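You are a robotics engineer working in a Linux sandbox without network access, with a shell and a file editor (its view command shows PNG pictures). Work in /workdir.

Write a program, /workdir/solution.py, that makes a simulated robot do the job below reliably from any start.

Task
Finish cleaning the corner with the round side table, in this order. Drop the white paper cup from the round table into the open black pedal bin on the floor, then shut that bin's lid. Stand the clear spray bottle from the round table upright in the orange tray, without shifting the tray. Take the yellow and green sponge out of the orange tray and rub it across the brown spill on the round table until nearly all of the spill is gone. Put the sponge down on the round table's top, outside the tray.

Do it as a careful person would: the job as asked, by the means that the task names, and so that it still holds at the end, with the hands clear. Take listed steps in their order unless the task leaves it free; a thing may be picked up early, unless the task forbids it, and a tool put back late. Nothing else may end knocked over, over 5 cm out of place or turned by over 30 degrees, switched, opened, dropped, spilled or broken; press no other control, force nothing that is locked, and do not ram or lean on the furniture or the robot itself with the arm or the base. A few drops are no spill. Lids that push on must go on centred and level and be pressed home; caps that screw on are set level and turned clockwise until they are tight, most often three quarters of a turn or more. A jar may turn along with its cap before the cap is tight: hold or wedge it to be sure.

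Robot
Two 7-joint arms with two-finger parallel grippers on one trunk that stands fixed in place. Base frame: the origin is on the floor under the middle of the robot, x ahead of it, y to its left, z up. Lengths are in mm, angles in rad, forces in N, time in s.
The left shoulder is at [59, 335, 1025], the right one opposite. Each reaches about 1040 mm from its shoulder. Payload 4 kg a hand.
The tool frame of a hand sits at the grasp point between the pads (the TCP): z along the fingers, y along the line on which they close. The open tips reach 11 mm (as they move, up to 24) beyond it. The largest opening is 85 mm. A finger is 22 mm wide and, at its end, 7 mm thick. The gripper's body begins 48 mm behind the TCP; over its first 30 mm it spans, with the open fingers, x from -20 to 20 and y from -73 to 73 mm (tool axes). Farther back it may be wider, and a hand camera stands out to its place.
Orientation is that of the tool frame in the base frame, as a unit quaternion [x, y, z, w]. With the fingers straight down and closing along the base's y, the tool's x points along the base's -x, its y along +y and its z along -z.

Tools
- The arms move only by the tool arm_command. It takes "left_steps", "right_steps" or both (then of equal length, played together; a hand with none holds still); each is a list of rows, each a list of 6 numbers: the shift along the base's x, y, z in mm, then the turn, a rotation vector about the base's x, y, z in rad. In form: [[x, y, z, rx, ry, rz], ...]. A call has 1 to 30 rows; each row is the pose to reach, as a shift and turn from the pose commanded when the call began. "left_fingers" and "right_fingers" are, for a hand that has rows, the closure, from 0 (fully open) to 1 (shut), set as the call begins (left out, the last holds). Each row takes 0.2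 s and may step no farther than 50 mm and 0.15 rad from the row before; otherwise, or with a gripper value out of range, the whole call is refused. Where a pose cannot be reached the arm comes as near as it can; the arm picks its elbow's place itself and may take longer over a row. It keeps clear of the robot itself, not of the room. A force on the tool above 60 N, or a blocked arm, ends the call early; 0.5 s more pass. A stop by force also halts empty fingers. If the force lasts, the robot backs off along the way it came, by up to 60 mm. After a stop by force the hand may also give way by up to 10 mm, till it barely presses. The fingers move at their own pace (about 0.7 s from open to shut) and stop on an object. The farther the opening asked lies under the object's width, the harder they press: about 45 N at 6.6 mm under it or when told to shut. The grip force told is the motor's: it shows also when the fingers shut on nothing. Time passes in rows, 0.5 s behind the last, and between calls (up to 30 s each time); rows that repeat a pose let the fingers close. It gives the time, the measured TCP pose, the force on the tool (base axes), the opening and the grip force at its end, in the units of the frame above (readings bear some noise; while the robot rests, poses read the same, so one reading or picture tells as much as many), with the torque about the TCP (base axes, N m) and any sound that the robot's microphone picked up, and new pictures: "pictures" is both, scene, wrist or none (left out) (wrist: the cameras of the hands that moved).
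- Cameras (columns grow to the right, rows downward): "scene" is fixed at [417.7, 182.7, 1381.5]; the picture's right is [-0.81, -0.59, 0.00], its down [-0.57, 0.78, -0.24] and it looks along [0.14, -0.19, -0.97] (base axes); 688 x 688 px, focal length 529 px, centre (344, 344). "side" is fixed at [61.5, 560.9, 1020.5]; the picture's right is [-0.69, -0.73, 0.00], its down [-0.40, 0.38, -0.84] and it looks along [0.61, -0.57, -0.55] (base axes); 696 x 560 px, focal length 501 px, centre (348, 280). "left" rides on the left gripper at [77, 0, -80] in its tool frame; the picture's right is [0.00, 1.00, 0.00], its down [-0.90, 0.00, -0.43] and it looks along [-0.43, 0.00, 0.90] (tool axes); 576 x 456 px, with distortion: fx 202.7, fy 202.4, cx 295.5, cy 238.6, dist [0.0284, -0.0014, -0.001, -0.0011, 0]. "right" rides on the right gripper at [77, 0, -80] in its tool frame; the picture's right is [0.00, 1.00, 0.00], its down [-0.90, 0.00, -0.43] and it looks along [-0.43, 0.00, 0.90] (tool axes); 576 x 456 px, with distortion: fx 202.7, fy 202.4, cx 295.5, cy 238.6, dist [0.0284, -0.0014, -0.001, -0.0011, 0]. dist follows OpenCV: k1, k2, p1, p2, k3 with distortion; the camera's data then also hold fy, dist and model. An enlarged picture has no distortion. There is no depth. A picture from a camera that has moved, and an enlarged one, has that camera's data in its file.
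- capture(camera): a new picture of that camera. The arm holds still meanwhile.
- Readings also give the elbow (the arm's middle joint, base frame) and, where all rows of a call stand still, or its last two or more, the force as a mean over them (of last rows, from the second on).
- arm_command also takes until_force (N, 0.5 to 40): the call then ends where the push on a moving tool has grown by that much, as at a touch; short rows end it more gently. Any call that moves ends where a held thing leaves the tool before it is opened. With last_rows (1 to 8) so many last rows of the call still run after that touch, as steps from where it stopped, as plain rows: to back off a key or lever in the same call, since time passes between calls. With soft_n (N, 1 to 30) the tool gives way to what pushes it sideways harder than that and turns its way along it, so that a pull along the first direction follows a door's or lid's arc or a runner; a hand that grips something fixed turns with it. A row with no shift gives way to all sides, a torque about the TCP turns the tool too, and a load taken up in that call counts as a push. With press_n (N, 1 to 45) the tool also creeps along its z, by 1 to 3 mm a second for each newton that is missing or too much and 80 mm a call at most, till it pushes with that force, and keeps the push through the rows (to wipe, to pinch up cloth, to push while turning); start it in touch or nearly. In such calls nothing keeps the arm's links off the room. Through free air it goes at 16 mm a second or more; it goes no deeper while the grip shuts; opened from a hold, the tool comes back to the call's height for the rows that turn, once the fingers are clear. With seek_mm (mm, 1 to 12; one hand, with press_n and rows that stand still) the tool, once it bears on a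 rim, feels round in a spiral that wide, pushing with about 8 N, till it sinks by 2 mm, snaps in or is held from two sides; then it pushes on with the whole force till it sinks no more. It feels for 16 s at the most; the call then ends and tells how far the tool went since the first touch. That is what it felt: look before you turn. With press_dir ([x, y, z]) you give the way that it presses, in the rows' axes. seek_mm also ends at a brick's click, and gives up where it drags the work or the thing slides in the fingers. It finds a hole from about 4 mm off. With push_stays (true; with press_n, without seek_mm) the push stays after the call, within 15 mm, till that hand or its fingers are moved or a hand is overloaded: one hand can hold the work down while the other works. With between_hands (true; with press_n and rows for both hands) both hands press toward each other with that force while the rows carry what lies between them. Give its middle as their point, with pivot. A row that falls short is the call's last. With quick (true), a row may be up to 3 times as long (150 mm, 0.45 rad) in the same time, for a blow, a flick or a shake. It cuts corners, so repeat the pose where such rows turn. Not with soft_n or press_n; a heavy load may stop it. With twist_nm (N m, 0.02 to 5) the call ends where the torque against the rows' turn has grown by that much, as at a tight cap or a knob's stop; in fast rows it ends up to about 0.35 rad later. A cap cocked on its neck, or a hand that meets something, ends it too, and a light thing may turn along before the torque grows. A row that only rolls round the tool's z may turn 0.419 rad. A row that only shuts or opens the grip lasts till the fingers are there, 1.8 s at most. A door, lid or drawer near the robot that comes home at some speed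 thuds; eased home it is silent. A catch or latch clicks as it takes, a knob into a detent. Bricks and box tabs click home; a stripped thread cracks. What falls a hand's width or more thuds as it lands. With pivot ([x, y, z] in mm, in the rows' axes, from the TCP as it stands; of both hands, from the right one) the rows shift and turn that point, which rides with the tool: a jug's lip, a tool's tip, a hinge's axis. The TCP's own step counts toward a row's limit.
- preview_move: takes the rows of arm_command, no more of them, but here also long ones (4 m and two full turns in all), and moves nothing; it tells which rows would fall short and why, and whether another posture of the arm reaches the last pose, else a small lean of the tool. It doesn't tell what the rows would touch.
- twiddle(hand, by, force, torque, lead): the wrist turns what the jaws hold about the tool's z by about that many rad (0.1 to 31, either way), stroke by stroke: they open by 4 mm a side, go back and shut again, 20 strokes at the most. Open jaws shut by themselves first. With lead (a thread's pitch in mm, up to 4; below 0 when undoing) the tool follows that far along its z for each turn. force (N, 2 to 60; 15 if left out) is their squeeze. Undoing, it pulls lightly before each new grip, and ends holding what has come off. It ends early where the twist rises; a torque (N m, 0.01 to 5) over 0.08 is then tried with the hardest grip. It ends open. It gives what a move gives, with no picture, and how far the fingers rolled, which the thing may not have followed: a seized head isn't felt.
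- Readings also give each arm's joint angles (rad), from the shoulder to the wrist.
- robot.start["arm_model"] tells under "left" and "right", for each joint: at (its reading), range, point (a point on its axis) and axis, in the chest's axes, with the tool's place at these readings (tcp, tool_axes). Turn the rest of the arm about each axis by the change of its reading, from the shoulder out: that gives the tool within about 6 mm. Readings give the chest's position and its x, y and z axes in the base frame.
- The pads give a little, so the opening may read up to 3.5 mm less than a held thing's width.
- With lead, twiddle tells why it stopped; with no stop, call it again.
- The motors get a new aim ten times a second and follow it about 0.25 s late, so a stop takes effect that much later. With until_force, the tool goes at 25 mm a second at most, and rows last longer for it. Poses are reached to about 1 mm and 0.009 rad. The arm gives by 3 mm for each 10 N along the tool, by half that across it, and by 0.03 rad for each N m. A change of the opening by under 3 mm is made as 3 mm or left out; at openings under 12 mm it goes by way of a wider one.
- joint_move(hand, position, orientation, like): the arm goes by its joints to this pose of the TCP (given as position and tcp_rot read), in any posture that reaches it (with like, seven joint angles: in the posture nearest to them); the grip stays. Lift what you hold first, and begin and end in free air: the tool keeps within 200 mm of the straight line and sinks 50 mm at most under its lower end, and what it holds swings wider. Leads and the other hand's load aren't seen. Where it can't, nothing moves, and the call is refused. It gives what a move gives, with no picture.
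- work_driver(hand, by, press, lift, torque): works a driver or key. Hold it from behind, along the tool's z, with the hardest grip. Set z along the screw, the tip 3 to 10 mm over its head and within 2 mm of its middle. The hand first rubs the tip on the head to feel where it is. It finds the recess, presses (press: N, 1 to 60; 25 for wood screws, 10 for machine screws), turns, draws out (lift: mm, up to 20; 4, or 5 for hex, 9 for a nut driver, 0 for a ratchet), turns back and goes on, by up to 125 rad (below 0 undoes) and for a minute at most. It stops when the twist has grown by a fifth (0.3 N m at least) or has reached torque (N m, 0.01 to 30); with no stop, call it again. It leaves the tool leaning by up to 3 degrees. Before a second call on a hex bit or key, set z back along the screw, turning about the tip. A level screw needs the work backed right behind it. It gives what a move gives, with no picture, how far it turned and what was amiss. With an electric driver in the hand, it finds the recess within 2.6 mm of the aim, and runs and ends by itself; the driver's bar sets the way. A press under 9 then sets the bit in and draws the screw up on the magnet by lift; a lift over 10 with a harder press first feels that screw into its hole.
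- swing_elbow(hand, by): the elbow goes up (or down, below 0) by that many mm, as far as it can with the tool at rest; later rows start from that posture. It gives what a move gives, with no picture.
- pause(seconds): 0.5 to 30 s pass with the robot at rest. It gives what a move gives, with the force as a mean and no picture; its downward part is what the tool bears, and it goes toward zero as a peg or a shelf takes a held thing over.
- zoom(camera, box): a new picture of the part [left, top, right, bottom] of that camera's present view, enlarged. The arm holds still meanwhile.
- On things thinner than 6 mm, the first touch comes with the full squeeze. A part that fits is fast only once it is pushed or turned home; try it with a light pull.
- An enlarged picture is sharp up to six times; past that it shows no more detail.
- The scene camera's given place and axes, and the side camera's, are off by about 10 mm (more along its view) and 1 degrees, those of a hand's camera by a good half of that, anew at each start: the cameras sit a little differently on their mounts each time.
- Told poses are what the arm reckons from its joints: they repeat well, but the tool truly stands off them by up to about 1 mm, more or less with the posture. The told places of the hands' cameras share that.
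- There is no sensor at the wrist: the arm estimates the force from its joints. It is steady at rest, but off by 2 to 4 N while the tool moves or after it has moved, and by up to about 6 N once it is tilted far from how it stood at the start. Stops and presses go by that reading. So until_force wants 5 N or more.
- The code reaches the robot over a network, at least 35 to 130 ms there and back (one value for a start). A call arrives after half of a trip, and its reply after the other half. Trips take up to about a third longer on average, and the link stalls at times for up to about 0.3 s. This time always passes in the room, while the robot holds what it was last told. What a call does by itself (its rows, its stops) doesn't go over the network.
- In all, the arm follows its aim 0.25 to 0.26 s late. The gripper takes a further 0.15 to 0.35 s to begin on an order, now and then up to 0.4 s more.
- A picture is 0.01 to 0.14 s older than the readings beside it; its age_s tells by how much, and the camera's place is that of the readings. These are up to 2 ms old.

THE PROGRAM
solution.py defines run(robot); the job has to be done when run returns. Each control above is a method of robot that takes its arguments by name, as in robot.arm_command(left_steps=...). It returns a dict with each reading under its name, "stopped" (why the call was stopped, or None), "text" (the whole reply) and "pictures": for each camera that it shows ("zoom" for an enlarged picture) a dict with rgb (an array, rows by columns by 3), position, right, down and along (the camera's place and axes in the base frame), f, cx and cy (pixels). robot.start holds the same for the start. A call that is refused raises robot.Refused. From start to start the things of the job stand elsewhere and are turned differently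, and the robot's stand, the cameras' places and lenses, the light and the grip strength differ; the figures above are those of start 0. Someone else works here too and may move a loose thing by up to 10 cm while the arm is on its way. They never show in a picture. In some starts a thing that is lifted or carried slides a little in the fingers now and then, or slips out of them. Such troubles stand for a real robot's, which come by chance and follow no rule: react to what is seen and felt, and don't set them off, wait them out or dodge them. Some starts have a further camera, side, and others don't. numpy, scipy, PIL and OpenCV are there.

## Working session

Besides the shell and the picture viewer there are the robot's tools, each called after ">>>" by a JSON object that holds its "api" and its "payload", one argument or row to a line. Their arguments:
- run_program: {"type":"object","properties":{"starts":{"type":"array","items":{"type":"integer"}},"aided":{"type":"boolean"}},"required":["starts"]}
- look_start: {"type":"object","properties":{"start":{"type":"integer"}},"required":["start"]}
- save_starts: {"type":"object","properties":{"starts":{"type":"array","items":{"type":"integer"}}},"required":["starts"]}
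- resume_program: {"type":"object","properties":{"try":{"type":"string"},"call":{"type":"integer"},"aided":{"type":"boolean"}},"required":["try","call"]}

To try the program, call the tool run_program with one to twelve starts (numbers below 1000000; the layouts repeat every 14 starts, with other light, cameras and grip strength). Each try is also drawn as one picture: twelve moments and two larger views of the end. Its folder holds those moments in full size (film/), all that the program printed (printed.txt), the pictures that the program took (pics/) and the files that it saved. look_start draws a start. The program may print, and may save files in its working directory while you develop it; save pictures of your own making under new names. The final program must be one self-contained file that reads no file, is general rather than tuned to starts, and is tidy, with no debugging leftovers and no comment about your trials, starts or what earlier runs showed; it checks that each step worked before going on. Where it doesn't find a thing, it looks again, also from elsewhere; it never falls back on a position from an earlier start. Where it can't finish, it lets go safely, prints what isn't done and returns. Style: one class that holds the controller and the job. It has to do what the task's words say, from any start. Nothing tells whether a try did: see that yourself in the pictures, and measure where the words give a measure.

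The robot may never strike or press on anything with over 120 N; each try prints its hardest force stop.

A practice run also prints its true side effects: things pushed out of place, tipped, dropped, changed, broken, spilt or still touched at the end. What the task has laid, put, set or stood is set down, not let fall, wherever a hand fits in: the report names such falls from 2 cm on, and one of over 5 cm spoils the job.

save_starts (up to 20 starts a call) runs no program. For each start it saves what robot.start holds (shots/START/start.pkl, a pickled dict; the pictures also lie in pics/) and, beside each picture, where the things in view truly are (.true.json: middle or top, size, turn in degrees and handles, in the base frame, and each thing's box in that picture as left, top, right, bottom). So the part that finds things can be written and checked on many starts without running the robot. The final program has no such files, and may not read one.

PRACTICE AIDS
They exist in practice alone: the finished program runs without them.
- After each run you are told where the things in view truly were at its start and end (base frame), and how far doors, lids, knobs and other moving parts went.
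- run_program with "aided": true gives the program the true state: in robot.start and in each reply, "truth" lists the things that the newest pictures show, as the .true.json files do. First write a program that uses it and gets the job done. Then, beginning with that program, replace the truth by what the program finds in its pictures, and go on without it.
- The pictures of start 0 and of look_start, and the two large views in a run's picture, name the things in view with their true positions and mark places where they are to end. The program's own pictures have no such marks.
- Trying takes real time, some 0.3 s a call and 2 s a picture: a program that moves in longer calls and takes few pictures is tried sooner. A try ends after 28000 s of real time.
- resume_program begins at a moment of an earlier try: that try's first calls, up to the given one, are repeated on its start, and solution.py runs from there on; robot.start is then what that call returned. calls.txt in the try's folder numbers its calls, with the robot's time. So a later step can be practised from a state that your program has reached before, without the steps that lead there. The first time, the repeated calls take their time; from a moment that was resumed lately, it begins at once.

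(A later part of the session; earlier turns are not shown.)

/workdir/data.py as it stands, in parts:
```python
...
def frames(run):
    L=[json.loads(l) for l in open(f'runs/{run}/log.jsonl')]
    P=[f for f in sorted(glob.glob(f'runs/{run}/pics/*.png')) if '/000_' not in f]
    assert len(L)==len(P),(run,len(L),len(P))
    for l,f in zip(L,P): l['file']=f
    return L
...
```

```bash
cd /workdir; cat src/40_job.py src/50_run.py
```

```text
    # ------------------------------------------------------------ the cup

    def cup_grasp(self, hand):
        foot, axis = self.cup
        radial = self.radial(hand, foot)
        if axis[2] > 0.5:
            point, headings = foot + (CUP_HEIGHT - 20) * axis, round(radial, -1) + np.arange(-70, 71, 10)
        else:
            point, headings = foot + 48 * axis + 4 * UP, [radial + wrap(bearing(axis) - radial, 180)]
        options = list(itertools.product(headings, range(5, 66, 5)))
        grasps = [(point, hand_axes(az, tilt)) for az, tilt in options]
        costs = [((az - radial) / 120) ** 2 + ((tilt - 32) / 80) ** 2 for az, tilt in options]
        return self.best_grasp(hand, grasps, costs, {"cup": 7, "table": 12}, backed)

    def drop_pose(self, hand):
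        mouth = self.bin[0]
        held = np.degrees(np.arccos(-self.taken_at[hand][1][2, 2]))
        options = list(itertools.product((-20, 0, 20), range(15, 66, 5), (85, 110, 140)))
        poses = [(mouth + height * UP, hand_axes(self.radial(hand, mouth) + az, tilt)) for az, tilt, height in options]
        costs = [(az / 60) ** 2 + ((tilt - held) / 20) ** 2 + height / 100 for az, tilt, height in options]
        return poses[int(np.argmin(costs + self.crowding(hand, poses, hand_spheres(55))))]

    def bring_over_bin(self, hand):
        for _ in range(3):
            if not self.carry(hand, self.drop_pose(hand)):
                return False
            self.find_bin(hand)
            if np.linalg.norm((self.pose(hand)[0] - self.bin[0])[:2]) < 25:
                return True
        return False

    def bin_the_cup(self):
        if self.seek(self.find_cup):
            hand = min(self.arms, key=lambda h: self.cup_grasp(h)[0] + 0.5 * (h == "left"))
            if self.close_in(hand, self.find_cup, self.cup_grasp, backed):
                spheres, self.cup = rod_spheres(*self.cup, [(22, 24), (42, 31)]), None
                if self.pick_up(hand, [54], spheres) and self.bring_over_bin(hand):
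                    self.let_go(hand, backed)
                    seen = self.cup_in_bin(hand)
                    self.rest(hand)
                    return seen or not self.seek(self.find_cup)
            self.withdraw(hand, backed)
            return False
        return self.look_into_bin()

    # ------------------------------------------------------------ the lid

    def lid_pose(self, angle, depth):
        """The open fingers on either side of the lid's free edge, reaching over it by depth."""
        hinge, along, normal = self.lid_frame(angle)
        az = self.bin[1]
        lean = np.interp(angle, [10, 98], [62, 18])
        axes = turn(heading(az + 90), -lean) @ hand_axes(az - 90, 0)
        return hinge + LID_LENGTH * along + 7 * normal + (depth - finger_tip(60)) * axes[:, 2], axes

    def ease_lid_down(self, hand):
        self.grip(hand, 60)
        for _ in range(3):
            aim = self.lid_pose(self.bin[2], -50)
            if not (self.travel(hand, aim) and self.find_bin(hand)):
                return
            if pose_gap(aim, self.lid_pose(self.bin[2], -50))[0] < 25:
                break
        angle = self.bin[2]
        if not self.follow(hand, [self.lid_pose(angle, -25), self.lid_pose(angle, 32)], 12.0, until_force=10):
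            self.back_off(hand, backed, 60)
        elif self.follow(hand, [self.lid_pose(a, 32) for a in np.arange(angle, 11, -4.0)], 25.0):
            self.follow(hand, [self.lid_pose(12, -25)], 6.0)
            self.bin = (*self.bin[:2], 0.0)
        else:
            self.back_off(hand, backed, 60)

    def press_lid_home(self, hand):
        """Feel with the shut fingers whether the lid lies on the bin, and press it if it doesn't."""
        hinge, along, _ = self.lid_frame(0)
        above = (hinge + 200 * along + (70 + finger_tip(0)) * UP, hand_axes(self.radial(hand, hinge), 10))
        self.grip(hand, 0)
        if not self.travel(hand, above):
            return False
        for force in (6, 15, 30):
            touched = self.lower(hand, self.pose(hand)[0][2] - finger_tip(0) - hinge[2] - 15, force)
            height = self.pose(hand)[0][2] - finger_tip(0) - hinge[2]
            if not touched or height < LID_THICKNESS + 5:
                break
        self.follow(hand, [above], 20.0)
        return touched and height < LID_THICKNESS + 5

    def shut_the_lid(self):
        hand = "left"
        self.find_bin()
        if self.bin[2] > 30:
            self.ease_lid_down(hand)
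        shut = self.bin[2] <= 30 and self.press_lid_home(hand)
        self.rest(hand)
        self.grip(hand, OPEN)
        self.find_bin()
        return shut

    # ------------------------------------------------------------ the bottle

    @staticmethod
    def level_retreat(pose, distance):
        """Back from an upright thing, rising and steepening so that the wrist stays off the trunk."""
        az = bearing(pose[1][:, 2])
        return pose[0] + distance * (0.35 * UP - heading(az)), turn(heading(az + 90), 0.14 * distance) @ pose[1]

    def bottle_grasp(self, hand):
        foot, axis = self.bottle
        radial = self.radial(hand, foot)
        options = list(itertools.product(round(radial, -1) + np.arange(-60, 61, 10), (64, 68, 72)))
        grasps = [backed((foot + 82 * axis, hand_axes(az, tilt)), 5) for az, tilt in options]
        costs = [((az - radial - 10) / 100) ** 2 + ((tilt - 67) / 10) ** 2 for az, tilt in options]
        return self.best_grasp(hand, grasps, costs, {"bottle": 14, "trigger": 10, "table": 12}, self.level_retreat)

    def bottle_place(self, hand, foot_in_hand):
        """The pose that stands the held bottle in the tray, clear of its walls and far from the sponge."""
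        centre, yaw = self.tray
        axes = self.taken_at[hand][1]
        poses, costs = [], []
        for a, b in itertools.product(range(-72, 73, 12), range(-48, 49, 12)):
            foot = centre + a * heading(yaw) + b * heading(yaw + 90) + TRAY_FLOOR * UP
            from_sponge = np.inf if self.sponge is None else np.linalg.norm((foot - self.sponge[0])[:2])
            for az in range(-45, 46, 15):
                turned = turn(UP, self.radial(hand, foot) + az - bearing(axes[:, 2])) @ axes
                poses.append((foot - turned @ foot_in_hand, turned))
                costs.append((az / 120) ** 2 + (max(160 - from_sponge, 0) / 50) ** 2)
        total = costs + self.crowding(hand, poses, self.load[hand], {"table": None})
        for distance in (0, 40, 90):
            leaving = [self.level_retreat(pose, distance) for pose in poses]
            total += self.crowding(hand, leaving, hand_spheres(OPEN), {"table": None, "tray": 15}) / 2
        return poses[int(np.argmin(total))] if np.isfinite(total.min()) else None

    def bottle_in_tray(self):
        return self.bottle is not None and self.bottle[1][2] > 0.9 and self.in_tray(self.bottle[0])

    def bring_into_tray(self, hand, foot_in_hand):
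        for _ in range(3):
            place, tray = self.bottle_place(hand, foot_in_hand), self.tray
            if place is None or not self.carry(hand, shifted(place, 25 * UP)):
                return False
            self.find_tray(hand)
            if np.linalg.norm(self.tray[0] - tray[0]) < 10:
                return self.lower(hand, 40) and self.still_holds(hand)
        return False

    def stand_the_bottle(self):
        hand = "right"
        if not self.seek(self.find_bottle):
            return False
        if not self.bottle_in_tray() and self.close_in(hand, self.find_bottle, self.bottle_grasp, self.level_retreat):
            position, axes = self.pose(hand)
            foot_in_hand = (self.bottle[0] - position) @ axes
            sections = [(h, BOTTLE_RADIUS) for h in (21, 45, 70, 100)] + [(135, 30), (160, 32)]
            spheres, self.bottle = rod_spheres(*self.bottle, sections), None
            if self.pick_up(hand, [36], spheres) and self.bring_into_tray(hand, foot_in_hand):
                position, axes = self.pose(hand)
                self.bottle = (position + axes @ foot_in_hand, UP)
                self.let_go(hand, self.level_retreat)
                stands = self.find_bottle(hand) and self.bottle_in_tray()
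                self.rest(hand)
                return stands
        self.withdraw(hand, self.level_retreat)
        return self.bottle_in_tray()

    # ------------------------------------------------------------ the sponge

    @staticmethod
    def steep_retreat(pose, distance):
        return shifted(pose, distance * (0.6 * UP - 0.45 * pose[1][:, 2]))

    @staticmethod
    def sponge_pose(centre, az, tilt):
        """The grasp across the sponge's width, with the tips a little over its underside."""
        t = np.radians(tilt)
        height = finger_tip(44) * np.cos(t) + 11 * np.sin(t) + 10 - SPONGE_HALF[2]
        return centre + height * UP - 8 * np.sin(t) * heading(az), hand_axes(az, tilt)

    def sponge_grasp(self, hand, sponge=None):
        centre, yaw = self.sponge if sponge is None else sponge
        off = wrap(yaw - self.radial(hand, centre), 180)
        tilts = range(10, 51, 5)
        grasps = [self.sponge_pose(centre, self.radial(hand, centre) + off, tilt) for tilt in tilts]
        costs = [((tilt - 30) / 40) ** 2 + (off / 120) ** 2 for tilt in tilts]
        return self.best_grasp(hand, grasps, costs, {"sponge": None, "table": 8, "tray": 10}, self.steep_retreat)

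    def take_sponge(self, hand):
        if not self.close_in(hand, self.find_sponge, self.sponge_grasp, self.steep_retreat):
            return False
        spheres, self.sponge = sponge_spheres(*self.sponge), None
        return self.pick_up(hand, [53, 42], spheres)

    def sponge_pose_at(self, hand, foot, az):
        """The pose that puts the held sponge flat on foot with its length along az."""
        axes = self.taken_at[hand][1]
        axes = turn(UP, az - bearing(axes[:, 2])) @ axes
        return foot + SPONGE_HALF[2] * UP - axes @ self.load[hand][:, :3].mean(axis=0), axes

    def set_sponge_down(self, hand, near, in_tray):
        """Lay the held sponge close to a point, where the right hand can take it, and see it lie."""
        options = []
        for dx, dy, az in itertools.product(range(-90, 91, 15), range(-90, 91, 15), range(-40, 41, 10)):
            foot = np.array([near[0] + dx, near[1] + dy, self.table[2] + TRAY_FLOOR * in_tray])
            if self.in_tray(foot) == in_tray and np.linalg.norm(foot - self.table) < TABLE_RADIUS - 60:
                options.append((foot, az))
        poses = [self.sponge_pose_at(hand, *option) for option in options]
        costs = np.array([(np.linalg.norm((foot - near)[:2]) / 200) ** 2 for foot, _ in options])
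        costs += self.crowding(hand, poses, self.load[hand], {"table": None, "tray": 15})
        costs += self.crowding(hand, poses, hand_spheres(OPEN), {"table": None, "tray": 10})
        for k in np.flatnonzero(costs < costs.min() + 1):
            costs[k] += min(self.sponge_grasp("right", (options[k][0] + SPONGE_HALF[2] * UP, options[k][1]))[0], 5) - 5
        if np.isinf(costs.min()) or not self.carry(hand, shifted(poses[int(np.argmin(costs))], 12 * UP)):
            return False
        self.lower(hand, 18)
        self.let_go(hand, self.steep_retreat)
        return self.find_sponge(hand)

    def fetch_sponge(self):
        """Get the sponge into the right hand; the left one first turns it if it lies crosswise."""
        if self.load["right"] is not None:
            return True
        self.withdraw("right", self.steep_retreat)
        if not self.seek(self.find_sponge):
            return False
        if self.sponge_grasp("right")[0] > max(0.8, self.sponge_grasp("left")[0]):
            centre = self.sponge[0]
            turned = self.take_sponge("left") and self.set_sponge_down("left", centre, self.in_tray(centre))
            self.withdraw("left", self.steep_retreat)
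            if not turned:
                return False
        return self.take_sponge("right")

    def strokes(self, hand, spill):
        """Sideways strokes, as (first pose, last pose), that together cover the spill's points."""
        lanes = []
        middle = spill.mean(axis=0)
        radial = self.radial(hand, middle)
        spheres = hand_spheres(self.opening(hand))
        for az in radial + np.arange(-45, 46, 7.5):
            along, across = heading(az), heading(az + 90)
            a, b = (spill - middle) @ along, (spill - middle) @ across
            stops = np.arange(b.min() - 24, b.max() + 30, 6.0)
            origin = self.sponge_pose_at(hand, middle, az)
            for offset in np.arange(a.min() - 24, a.max() + 30, 6.0):
                shifts = offset * along + stops[:, None] * across
                poses = [shifted(origin, shift) for shift in shifts]
                free = np.linalg.norm((middle + shifts - self.table)[:, :2], axis=1) < TABLE_RADIUS - 30
                free &= self.strain(hand, origin[0] + shifts, origin[1]) < 1
                for body, room in ((self.load[hand], 8), (spheres, 14)):
                    for name, gap in self.clearances(poses, body).items():
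                        free &= (gap > room) | (name == "table")
                free = np.flatnonzero(free)
                run = max(np.split(free, np.flatnonzero(np.diff(free) > 1) + 1), key=len)
                if len(run) > 3:
                    covered = (abs(a - offset) < 34) & (b > stops[run[0]] - 18) & (b < stops[run[-1]] + 18)
                    worth = covered * (1 - abs(a - offset) / 300 - abs(az - radial) / 400)
                    lanes.append((worth, b, stops[run], [poses[k] for k in run]))
        strokes, left = [], np.ones(len(spill), bool)
        while lanes and len(strokes) < 4:
            worth, b, stops, poses = max(lanes, key=lambda lane: lane[0] @ left)
            gained = left & (worth > 0)
            if gained.sum() <= 0.01 * len(spill):
                break
            first, last = (int(np.argmin(abs(stops - end))) for end in (b[gained].min() - 24, b[gained].max() + 24))
            strokes.append((poses[first], poses[last]))
            left &= ~gained
        return strokes

    def rub(self, hand, first, last):
        """Press the sponge on the table and draw it along a stroke and back."""
        if not self.carry(hand, shifted(first, 12 * UP)):
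            return False
        self.lower(hand, 18)
        start = self.pose(hand)
        rows = rows_from(start, sample_path([start, shifted(start, last[0] - first[0]), start], 15.0))
        self.command(hand, rows[:30], press_n=8, press_dir=[0, 0, -1])
        self.follow(hand, [shifted(self.pose(hand), 16 * UP)], 12.0)
        return self.still_holds(hand)

    def wipe_the_spill(self):
        hand = "right"
        remains = self.find_spill()
        if not self.fetch_sponge():
            return False
        for _ in range(3):
            if not all(self.rub(hand, *stroke) for stroke in self.strokes(hand, remains)):
                return False
            middle = self.spill.mean(axis=0)
            az = self.radial(hand, middle)
            if not self.carry(hand, (middle - 130 * heading(az) + 130 * UP, hand_axes(az, 30))):
                return False
            remains = self.find_spill(hand)
            if len(remains) < 0.02 * len(self.spill):
                return True
        return len(remains) < 0.06 * len(self.spill)

    def put_the_sponge_down(self):
        hand = "right"
        if self.load[hand] is None and not (self.seek(self.find_sponge) and self.sponge_on_table()):
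            self.fetch_sponge()
        if self.load[hand] is not None:
            self.set_sponge_down(hand, self.spill.mean(axis=0), False)
        self.withdraw(hand, self.steep_retreat)
        return self.seek(self.find_sponge) and self.sponge_on_table()

    def sponge_on_table(self):
        centre = self.sponge[0]
        return (oblong_gap(centre, *self.tray, TRAY_HALF) > 25
                and np.linalg.norm(centre - self.table) < TABLE_RADIUS - 20)

    def in_tray(self, point):
        return bool(oblong_gap(point, *self.tray, TRAY_HALF) < -15)

    # ------------------------------------------------------------ the whole job

    def succeeds(self, step):
        """Try a step a few times; a call that the robot refuses only ends that try."""
        for _ in range(5):
            try:
                if step():
                    return True
            except self.robot.Refused as refusal:
                print("Refused:", refusal)
        return False

    def work(self):
        steps = [(self.survey, "finding the table, the tray and the bin"),
                 (self.bin_the_cup, "dropping the cup into the bin"),
                 (self.shut_the_lid, "shutting the bin's lid"),
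                 (self.stand_the_bottle, "standing the bottle in the tray"),
                 (self.wipe_the_spill, "wiping up the spill"),
                 (self.put_the_sponge_down, "putting the sponge down on the table")]
        for hand in self.arms:
            self.wake(hand)
        while steps and self.succeeds(steps[0][0]):
            steps.pop(0)
        for hand in self.arms:
            self.withdraw(hand, self.steep_retreat)
        print("Not done: " + "; ".join(name for _, name in steps) if steps else "The corner is clean.")


def run(robot):
    CornerCleaner(robot).work()
```

```bash
cd /workdir; cat src/dev_truth.py data.py tcal.py build.sh
```

```text
def log(*a):
    with open('dev.txt','a') as f: print(*a,file=f)
class Dev(CornerCleaner):
    T={}
    def command(self, hand, rows, **options):
        ok=super().command(hand, rows, **options); o=self.state
        extra=[l[:110] for l in o['text'].split('\n') if l and not l.startswith(('left_','right_','chest','clock','left joints','right joints'))]
        import inspect
        who=[f.function for f in inspect.stack(0)[1:7] if f.function not in('follow','work','run','succeeds','<genexpr>')][:3]
        log(hand[0],o['clock'],len(rows),'/'.join(who),np.round(o[hand+'_position']).astype(int),np.round(o[hand+'_joint angles'],2).tolist(),'F',o[hand+'_wrist_force'],'w',o[hand+'_grip_width'],o[hand+'_grasp_force'],extra or '')
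        return ok
    def travel(self,hand,goal,step=35.):
        ok=super().travel(hand,goal,step)
        if not ok: log('TRAVEL FAILED',hand,goal[0].round(),self.state['stopped'])
        return ok
    def succeeds(self,step):
        def st():
            r=step(); log('STEP',step.__name__,r); return r
        return super().succeeds(st)
    def peek(self,cam,centre=None,radius=None):
        import json,inspect
        if centre is None: o=self.robot.capture(camera=cam); key=cam
        else:
            p=self.robot.start['pictures'][cam]; d=centre-p['position']; z=d@p['along']; u=p['cx']+p['f']*(d@p['right'])/z; v=p['cy']+p['f']*(d@p['down'])/z; h=radius*p['f']/z; H,W=p['rgb'].shape[:2]
            o=self.robot.zoom(camera=cam,box=[max(0,int(u-h)),max(0,int(v-h)),min(W,int(u+h)),min(H,int(v+h))]); key='zoom'
        for t in o['truth']:
            n=t['name']
            if n=='round side table' and 'top' in t: n='spot'
            old=self.T.get(n)
            if old and 'centre' in t and n in('used paper cup','spray bottle','sponge','plastic tray','inner pail') and np.linalg.norm(np.array(t['centre'])-old['centre'])>(4 if n!='plastic tray' else 0.5): log('   MOVED',n,old['centre'],t['centre'],t.get('yaw'),t.get('tilt'),'HELD' if any(v is not None for v in self.load.values()) else '')
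            self.T[n]=t
        with open('log.jsonl','a') as f: f.write(json.dumps({'cam':cam,'key':key,'who':[f.function for f in inspect.stack(0)[1:4]],'T':self.T,'state':{k:v for k,v in self.state.items() if k.startswith(('left_','right_'))},'load':{h:None if v is None else v.tolist() for h,v in self.load.items()}})+'\n')
    def survey(self):
        for t in self.robot.start['truth']: self.T[t['name'] if not(t['name']=='round side table' and 'top' in t) else 'spot']=t
        self.peek('scene'); T=self.T
        self.table=np.array(T['spot']['top'])+[138,53,0]
        self.peek('scene',self.table+40*UP,330)
        for hand in self.arms:
            side=1 if hand=='left' else -1
            for off in (-25*side,25*side):
                az=self.radial(hand,self.table)+off
                self.travel(hand,(self.table-300*heading(az)+310*UP,hand_axes(az,32))); self.peek(hand)
            self.rest(hand)
        self.desk=(self.table+47*heading(-45)+239*UP,heading(-45))
        self.read(); return True
    def read(self):
        T=self.T; held=[v is not None for v in self.load.values()]
        self.bin=(np.r_[T['inner pail']['centre'][:2],312.],48.,T['floor bin lid']['now'])
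        t=T['orange tray']; self.tray=(np.array(t['top'])-3*UP,t['yaw'])
        if any(held): return
        t=T['sponge']; c=np.array(t['corners']); e=max((c[1]-c[0],c[2]-c[1]),key=lambda v:np.linalg.norm(v[:2]))
        self.sponge=(np.array(t['centre']),bearing(e))
        t=T['spray bottle']; self.bottle=(np.array(t['centre'])-72.5*UP,UP)
        if t['tilt']>10: log('BOTTLE DOWN',t,T['spray head']); self.bottle=None
        t=T['used paper cup']; self.cup=(np.array(t['centre'])-35*UP,UP)
        if t['centre'][2]<500: self.cup=None
        elif t['tilt']>10: log('CUP DOWN',t); self.cup=None
    def see(self,hand):
        if hand: self.peek(hand)
        else: self.peek('scene',self.table+40*UP,330)
        self.read()
    def seek(self,find): return find()
    def find_tray(self,hand=None): self.see(hand); return True
    def find_bin(self,hand=None): self.peek(hand or 'scene'); self.read(); return True
    def find_sponge(self,hand=None): self.see(hand); return True
    def find_bottle(self,hand=None): self.see(hand); return self.bottle is not None
    def find_cup(self,hand=None): self.see(hand); return self.cup is not None
    def cup_in_bin(self,hand): self.peek(hand); self.read(); return self.cup is None
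    def look_into_bin(self): return True
    def find_spill(self,hand=None):
        self.peek('scene',self.table+40*UP,330); o=np.array(self.T['spot']['top'])
        if hand: self.peek(hand); self.wiped=True; return np.zeros((0,3))
        self.spill=np.array([o+a*heading(-45)+b*heading(45) for a in range(-72,73,4) for b in range(-56,57,4) if (a/72)**2+(b/56)**2<1])
        return self.spill

def run(robot):
    c=Dev(robot); c.work(); c.peek('scene')
import json,glob,numpy as np
from geo import loadpic
def frames(run):
    L=[json.loads(l) for l in open(f'runs/{run}/log.jsonl')]
    P=[f for f in sorted(glob.glob(f'runs/{run}/pics/*.png')) if '/000_' not in f]
    assert len(L)==len(P),(run,len(L),len(P))
    for l,f in zip(L,P): l['file']=f
    return L
def code(*files):
    g={}; exec(''.join(open('src/'+f).read() for f in files),g); return g
RUNS=[f'010_start{s}' for s in range(14,26)]
from data import *
import cv2,pickle
globals().update(code('10_base.py','15_see.py'))
def view_of(l):
    v=make_view(loadpic(l['file']),l['cam'])
    if l['cam']!='scene':
        h=l['cam']; p=np.array(l['state'][h+'_position']); A=Rotation.from_quat(l['state'][h+'_tcp_rot']).as_matrix(); S=hand_spheres(l['state'][h+'_grip_width'])
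        blank_out(v,np.c_[S[:,:3]@A.T+p,S[:,3]+2])
    return v
if __name__=='__main__':
    D=[]; ims=[]
    for run in RUNS:
        F=frames(run); T=F[0]['T']; tray=(np.array(T['orange tray']['top'])-3*UP,T['orange tray']['yaw']); table=np.array(T['spot']['top'])+[138,53,0]
        for l in F[1:6]:
            v=view_of(l); a,b=tray_outline(v),inlay_outline(v,table); D.append((run,v,a,b,tray,table))
            if run[-2:] in('14','24','25'):
                im=(v['rgb']*(0.5+0.5*v['free'][...,None])).astype(np.uint8)
                for p in a: cv2.circle(im,tuple(np.round(p).astype(int)),1,(0,255,255),-1)
                for p in b: cv2.circle(im,tuple(np.round(p).astype(int)),1,(0,0,255),-1)
                ims.append(cv2.resize(im,(400,400 if l['cam']=='scene' else 317)))
    ims=[np.pad(i,((0,400-len(i)),(0,0),(0,0))) for i in ims]
    cv2.imwrite('v/a.png',np.vstack([np.hstack(ims[k:k+5]) for k in (0,5,10)])[...,::-1])
    pickle.dump([(r,{k:v[k] for k in('camera','f','centre','origin','axes')},a,b,t,tb) for r,v,a,b,t,tb in D],open('/tmp/cal.pkl','wb'))
#!/bin/bash
cd /workdir; cat "$@" > solution.py; python3 -m py_compile solution.py
```

```bash
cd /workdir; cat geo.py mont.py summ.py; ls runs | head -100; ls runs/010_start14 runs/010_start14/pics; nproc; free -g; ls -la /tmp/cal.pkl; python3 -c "
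from data import *
for i,l in enumerate(frames('010_start14')): print(i,l['cam'],l['key'],l['who'],l['file'].split('/')[-1])
import json; print(json.dumps(frames('010_start14')[5]['T'])[:3500])"
```

```text
import numpy as np, pickle, json, cv2
from PIL import Image
def load(s): return pickle.load(open(f'shots/{s}/start.pkl','rb'))
def loadpic(f):
    p=json.load(open(f.replace('.png','.json')))
    for k in ('position','right','down','along','dist'):
        if k in p: p[k]=np.array(p[k],float)
    p['rgb']=np.array(Image.open(f).convert('RGB')); return p
def proj(p,X):
    d=np.asarray(X,float)-p['position']; z=d@p['along']; x=d@p['right']/z; y=d@p['down']/z
    if 'dist' in p:
        k1,k2,p1,p2,k3=p['dist']; r2=x*x+y*y; k=1+k1*r2+k2*r2**2+k3*r2**3
        x,y=x*k+2*p1*x*y+p2*(r2+2*x*x), y*k+p1*(r2+2*y*y)+2*p2*x*y
    return np.stack([p['cx']+p['f']*x,p['cy']+p.get('fy',p['f'])*y],-1)
def ray(p,uv):
    uv=np.asarray(uv,float); x=(uv[...,0]-p['cx'])/p['f']; y=(uv[...,1]-p['cy'])/p.get('fy',p['f'])
    if 'dist' in p:
        k1,k2,p1,p2,k3=p['dist']; x0,y0=x,y
        for _ in range(8):
            r2=x*x+y*y; k=1+k1*r2+k2*r2**2+k3*r2**3
            x,y=(x0-2*p1*x*y-p2*(r2+2*x*x))/k,(y0-p1*(r2+2*y*y)-2*p2*x*y)/k
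    d=x[...,None]*p['right']+y[...,None]*p['down']+p['along']
    return d/np.linalg.norm(d,axis=-1,keepdims=True)
def onz(p,uv,z):
    d=ray(p,uv); return p['position']+d*((z-p['position'][2])/d[...,2])[...,None]
def tri(obs):
    A=np.zeros((3,3));b=np.zeros(3)
    for o,d in obs:
        M=np.eye(3)-np.outer(d,d);A+=M;b+=M@o
    X=np.linalg.solve(A,b)
    return X,[float(np.linalg.norm(np.cross(X-o,d))) for o,d in obs]
import sys
from PIL import Image, ImageDraw
def mont(out,files,cols=3,size=560,gamma=1.0):
    ims=[Image.open(f).convert('RGB') for f in files]
    for i,im in enumerate(ims):
        s=size/im.width; ims[i]=im.resize((size,int(im.height*s)),Image.LANCZOS)
        if gamma!=1: ims[i]=ims[i].point(lambda x:int(255*(x/255)**gamma))
    h=max(i.height for i in ims); rows=(len(ims)+cols-1)//cols
    W=Image.new('RGB',(size*min(cols,len(ims)),h*rows))
    for i,im in enumerate(ims):
        ImageDraw.Draw(im).text((3,3),'/'.join(files[i].split('/')[-3:])[-40:],fill=(255,255,0))
        W.paste(im,(size*(i%cols),h*(i//cols)))
    W.save(out)
if __name__=='__main__':
    mont(sys.argv[1],sys.argv[5:],int(sys.argv[2]),int(sys.argv[3]),float(sys.argv[4]))
import pickle,json,sys,glob,numpy as np
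def truth(s):
    out={}
    for f in sorted(glob.glob(f'shots/{s}/pics/*.true.json')):
        for t in json.load(open(f))['things']:
            n=t['name']
            if n=='round side table' and 'top' in t: n='spot'
            out.setdefault(n,t)
    return out
if __name__=='__main__':
  for s in map(int,sys.argv[1:]):
    d=pickle.load(open(f'shots/{s}/start.pkl','rb'))
    T=truth(s)
    print('==',s,list(d['pictures']),'L',d['left_position'],d['left_tcp_rot'],'R',d['right_position'],d['right_tcp_rot'],'chest',d['chest position'])
    p=d['pictures']['scene'];print('  scene',p['position'],p['along'],p['f'],p['rgb'].shape, 'hand f',d['pictures']['left']['f'],d['pictures']['left']['rgb'].shape)
    for n,t in T.items():
        print('   ',n,{k:v for k,v in t.items() if k not in('name','box','tilt','moves','shut_open')})
002_start0
004_start0
005_start0
006_start3
007_start12
008_start4
009_start2
009_start27
009_start5
009_start6
009_start7
009_start9
010_start14
010_start15
010_start16
010_start17
010_start18
010_start19
010_start20
010_start21
010_start22
010_start23
010_start24
010_start25
011_start14
011_start17
011_start22
011_start24
012_start17
012_start22
012_start24
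012_start27
runs/010_start14:
calls.txt
dev.txt
film
film.png
log.jsonl
pics
printed.txt
solution.py

runs/010_start14/pics:
000_left.json
000_left.png
000_right.json
000_right.png
000_scene.json
000_scene.png
000_side.json
000_side.png
007_scene.json
007_scene.png
008_zoom.json
008_zoom.png
011_left.json
011_left.png
015_left.json
015_left.png
021_right.json
021_right.png
024_right.json
024_right.png
029_zoom.json
029_zoom.png
033_right.json
033_right.png
035_right.json
035_right.png
038_right.json
038_right.png
040_right.json
040_right.png
047_right.json
047_right.png
050_right.json
050_right.png
054_scene.json
054_scene.png
058_left.json
058_left.png
076_scene.json
076_scene.png
077_zoom.json
077_zoom.png
080_right.json
080_right.png
083_right.json
083_right.png
085_right.json
085_right.png
087_right.json
087_right.png
093_right.json
093_right.png
098_right.json
098_right.png
101_zoom.json
101_zoom.png
103_zoom.json
103_zoom.png
106_left.json
106_left.png
108_left.json
108_left.png
111_left.json
111_left.png
113_left.json
113_left.png
124_left.json
124_left.png
130_right.json
130_right.png
132_right.json
132_right.png
135_right.json
135_right.png
137_right.json
137_right.png
162_zoom.json
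162_zoom.png
163_right.json
163_right.png
170_right.json
170_right.png
173_zoom.json
173_zoom.png
174_scene.json
174_scene.png
2
               total        used        free      shared  buff/cache   available
Mem:               3           0           3           0           0           3
Swap:              0           0           0
-rw-r--r-- 1 agent agent 346827 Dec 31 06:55 /tmp/cal.pkl
0 scene scene ['survey', 'st', 'succeeds'] 007_scene.png
1 scene zoom ['survey', 'st', 'succeeds'] 008_zoom.png
2 left left ['survey', 'st', 'succeeds'] 011_left.png
3 left left ['survey', 'st', 'succeeds'] 015_left.png
4 right right ['survey', 'st', 'succeeds'] 021_right.png
5 right right ['survey', 'st', 'succeeds'] 024_right.png
6 scene zoom ['see', 'find_cup', 'seek'] 029_zoom.png
7 right right ['see', 'find_cup', 'close_in'] 033_right.png
8 right right ['see', 'find_cup', 'close_in'] 035_right.png
9 right right ['see', 'find_cup', 'close_in'] 038_right.png
10 right right ['see', 'find_cup', 'close_in'] 040_right.png
11 right right ['find_bin', 'bring_over_bin', 'bin_the_cup'] 047_right.png
12 right right ['cup_in_bin', 'bin_the_cup', 'st'] 050_right.png
13 scene scene ['find_bin', 'shut_the_lid', 'st'] 054_scene.png
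14 left left ['find_bin', 'ease_lid_down', 'shut_the_lid'] 058_left.png
15 scene scene ['find_bin', 'shut_the_lid', 'st'] 076_scene.png
16 scene zoom ['see', 'find_bottle', 'seek'] 077_zoom.png
17 right right ['see', 'find_bottle', 'close_in'] 080_right.png
18 right right ['see', 'find_bottle', 'close_in'] 083_right.png
19 right right ['see', 'find_bottle', 'close_in'] 085_right.png
20 right right ['see', 'find_bottle', 'close_in'] 087_right.png
21 right right ['see', 'find_tray', 'bring_into_tray'] 093_right.png
22 right right ['see', 'find_bottle', 'stand_the_bottle'] 098_right.png
23 scene zoom ['find_spill', 'wipe_the_spill', 'st'] 101_zoom.png
24 scene zoom ['see', 'find_sponge', 'seek'] 103_zoom.png
25 left left ['see', 'find_sponge', 'close_in'] 106_left.png
26 left left ['see', 'find_sponge', 'close_in'] 108_left.png
27 left left ['see', 'find_sponge', 'close_in'] 111_left.png
28 left left ['see', 'find_sponge', 'close_in'] 113_left.png
29 left left ['see', 'find_sponge', 'set_sponge_down'] 124_left.png
30 right right ['see', 'find_sponge', 'close_in'] 130_right.png
31 right right ['see', 'find_sponge', 'close_in'] 132_right.png
32 right right ['see', 'find_sponge', 'close_in'] 135_right.png
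33 right right ['see', 'find_sponge', 'close_in'] 137_right.png
34 scene zoom ['find_spill', 'wipe_the_spill', 'st'] 162_zoom.png
35 right right ['find_spill', 'wipe_the_spill', 'st'] 163_right.png
36 right right ['see', 'find_sponge', 'set_sponge_down'] 170_right.png
37 scene zoom ['see', 'find_sponge', 'seek'] 173_zoom.png
38 scene scene ['run', '<module>', '_run_code'] 174_scene.png
{"used paper cup": {"name": "used paper cup", "centre": [580.0, -124.0, 556.0], "size": [65.0, 62.0, 70.0], "yaw": -56.0, "tilt": 0, "foot_top_z": [521.0, 591.0]}, "inner pail": {"name": "inner pail", "centre": [536.0, 225.0, 173.0], "size": [222.0, 216.0, 248.0], "yaw": -42.0, "tilt": 0, "foot_top_z": [49.0, 297.0]}, "floor bin lid": {"name": "floor bin lid", "centre": [653.0, 355.0, 427.0], "handles": [[657.0, 360.0, 578.0]], "moves": "turns", "axis": [-0.74, 0.67, 0.0], "pivot": [629.0, 328.0, 312.0], "now": 98.0, "shut_open": [0.0, 98.0]}, "spray bottle": {"name": "spray bottle", "centre": [672.0, -332.0, 593.0], "size": [43.0, 43.0, 145.0], "yaw": -45.0, "tilt": 0, "foot_top_z": [521.0, 666.0]}, "orange tray": {"name": "orange tray", "top": [800.0, -36.0, 524.0], "size": [226.0, 184.0], "yaw": -57.0}, "sponge": {"name": "sponge", "centre": [767.0, 14.0, 540.0], "corners": [[820.0, 4.0, 527.0], [756.0, 67.0, 527.0], [714.0, 25.0, 527.0], [777.0, -38.0, 553.0]], "top_z": 556.0}, "spot": {"name": "round side table", "top": [675.0, -220.0, 521.0], "size": [180.0, 120.0], "yaw": -45.0}, "clear spray bottle trigger": {"name": "clear spray bottle trigger", "centre": [653.0, -313.0, 672.0], "handles": [[650.0, -310.0, 664.0]], "moves": "turns", "axis": [-0.71, -0.71, 0.0], "pivot": [657.0, -317.0, 692.0], "now": -0.0, "shut_open": [0.0, 20.0]}, "spray head": {"name": "spray head", "centre": [666.0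, -326.0, 618.0], "size": [57.0, 30.0, 177.0], "yaw": -45.0, "tilt": 0, "foot_top_z": [529.0, 706.0]}, "plastic tray": {"name": "plastic tray", "centre": [800.0, -36.0, 543.0], "size": [270.0, 228.0, 45.0], "yaw": -57.0, "tilt": 0, "foot_top_z": [521.0, 566.0]}, "round side table": {"name": "round side table", "centre": [813.0, -167.0, 261.0], "size": [558.0, 558.0, 521.0], "yaw": -45.0, "tilt": 0, "foot_top_z": [0.0, 521.0]}}
```

```bash
cd /workdir; P=runs/010_start14/pics; python3 mont.py v/a.png 4 460 0.9 $P/007_scene.png $P/008_zoom.png $P/011_left.png $P/015_left.png $P/021_right.png $P/024_right.png $P/033_right.png $P/035_right.png $P/038_right.png $P/040_right.png $P/047_right.png $P/050_right.png; python3 mont.py v/b.png 4 460 0.9 $P/058_left.png $P/076_scene.png $P/080_right.png $P/083_right.png $P/085_right.png $P/087_right.png $P/093_right.png $P/098_right.png $P/106_left.png $P/113_left.png $P/163_right.png $P/170_right.png
```

```text
(no output)
```

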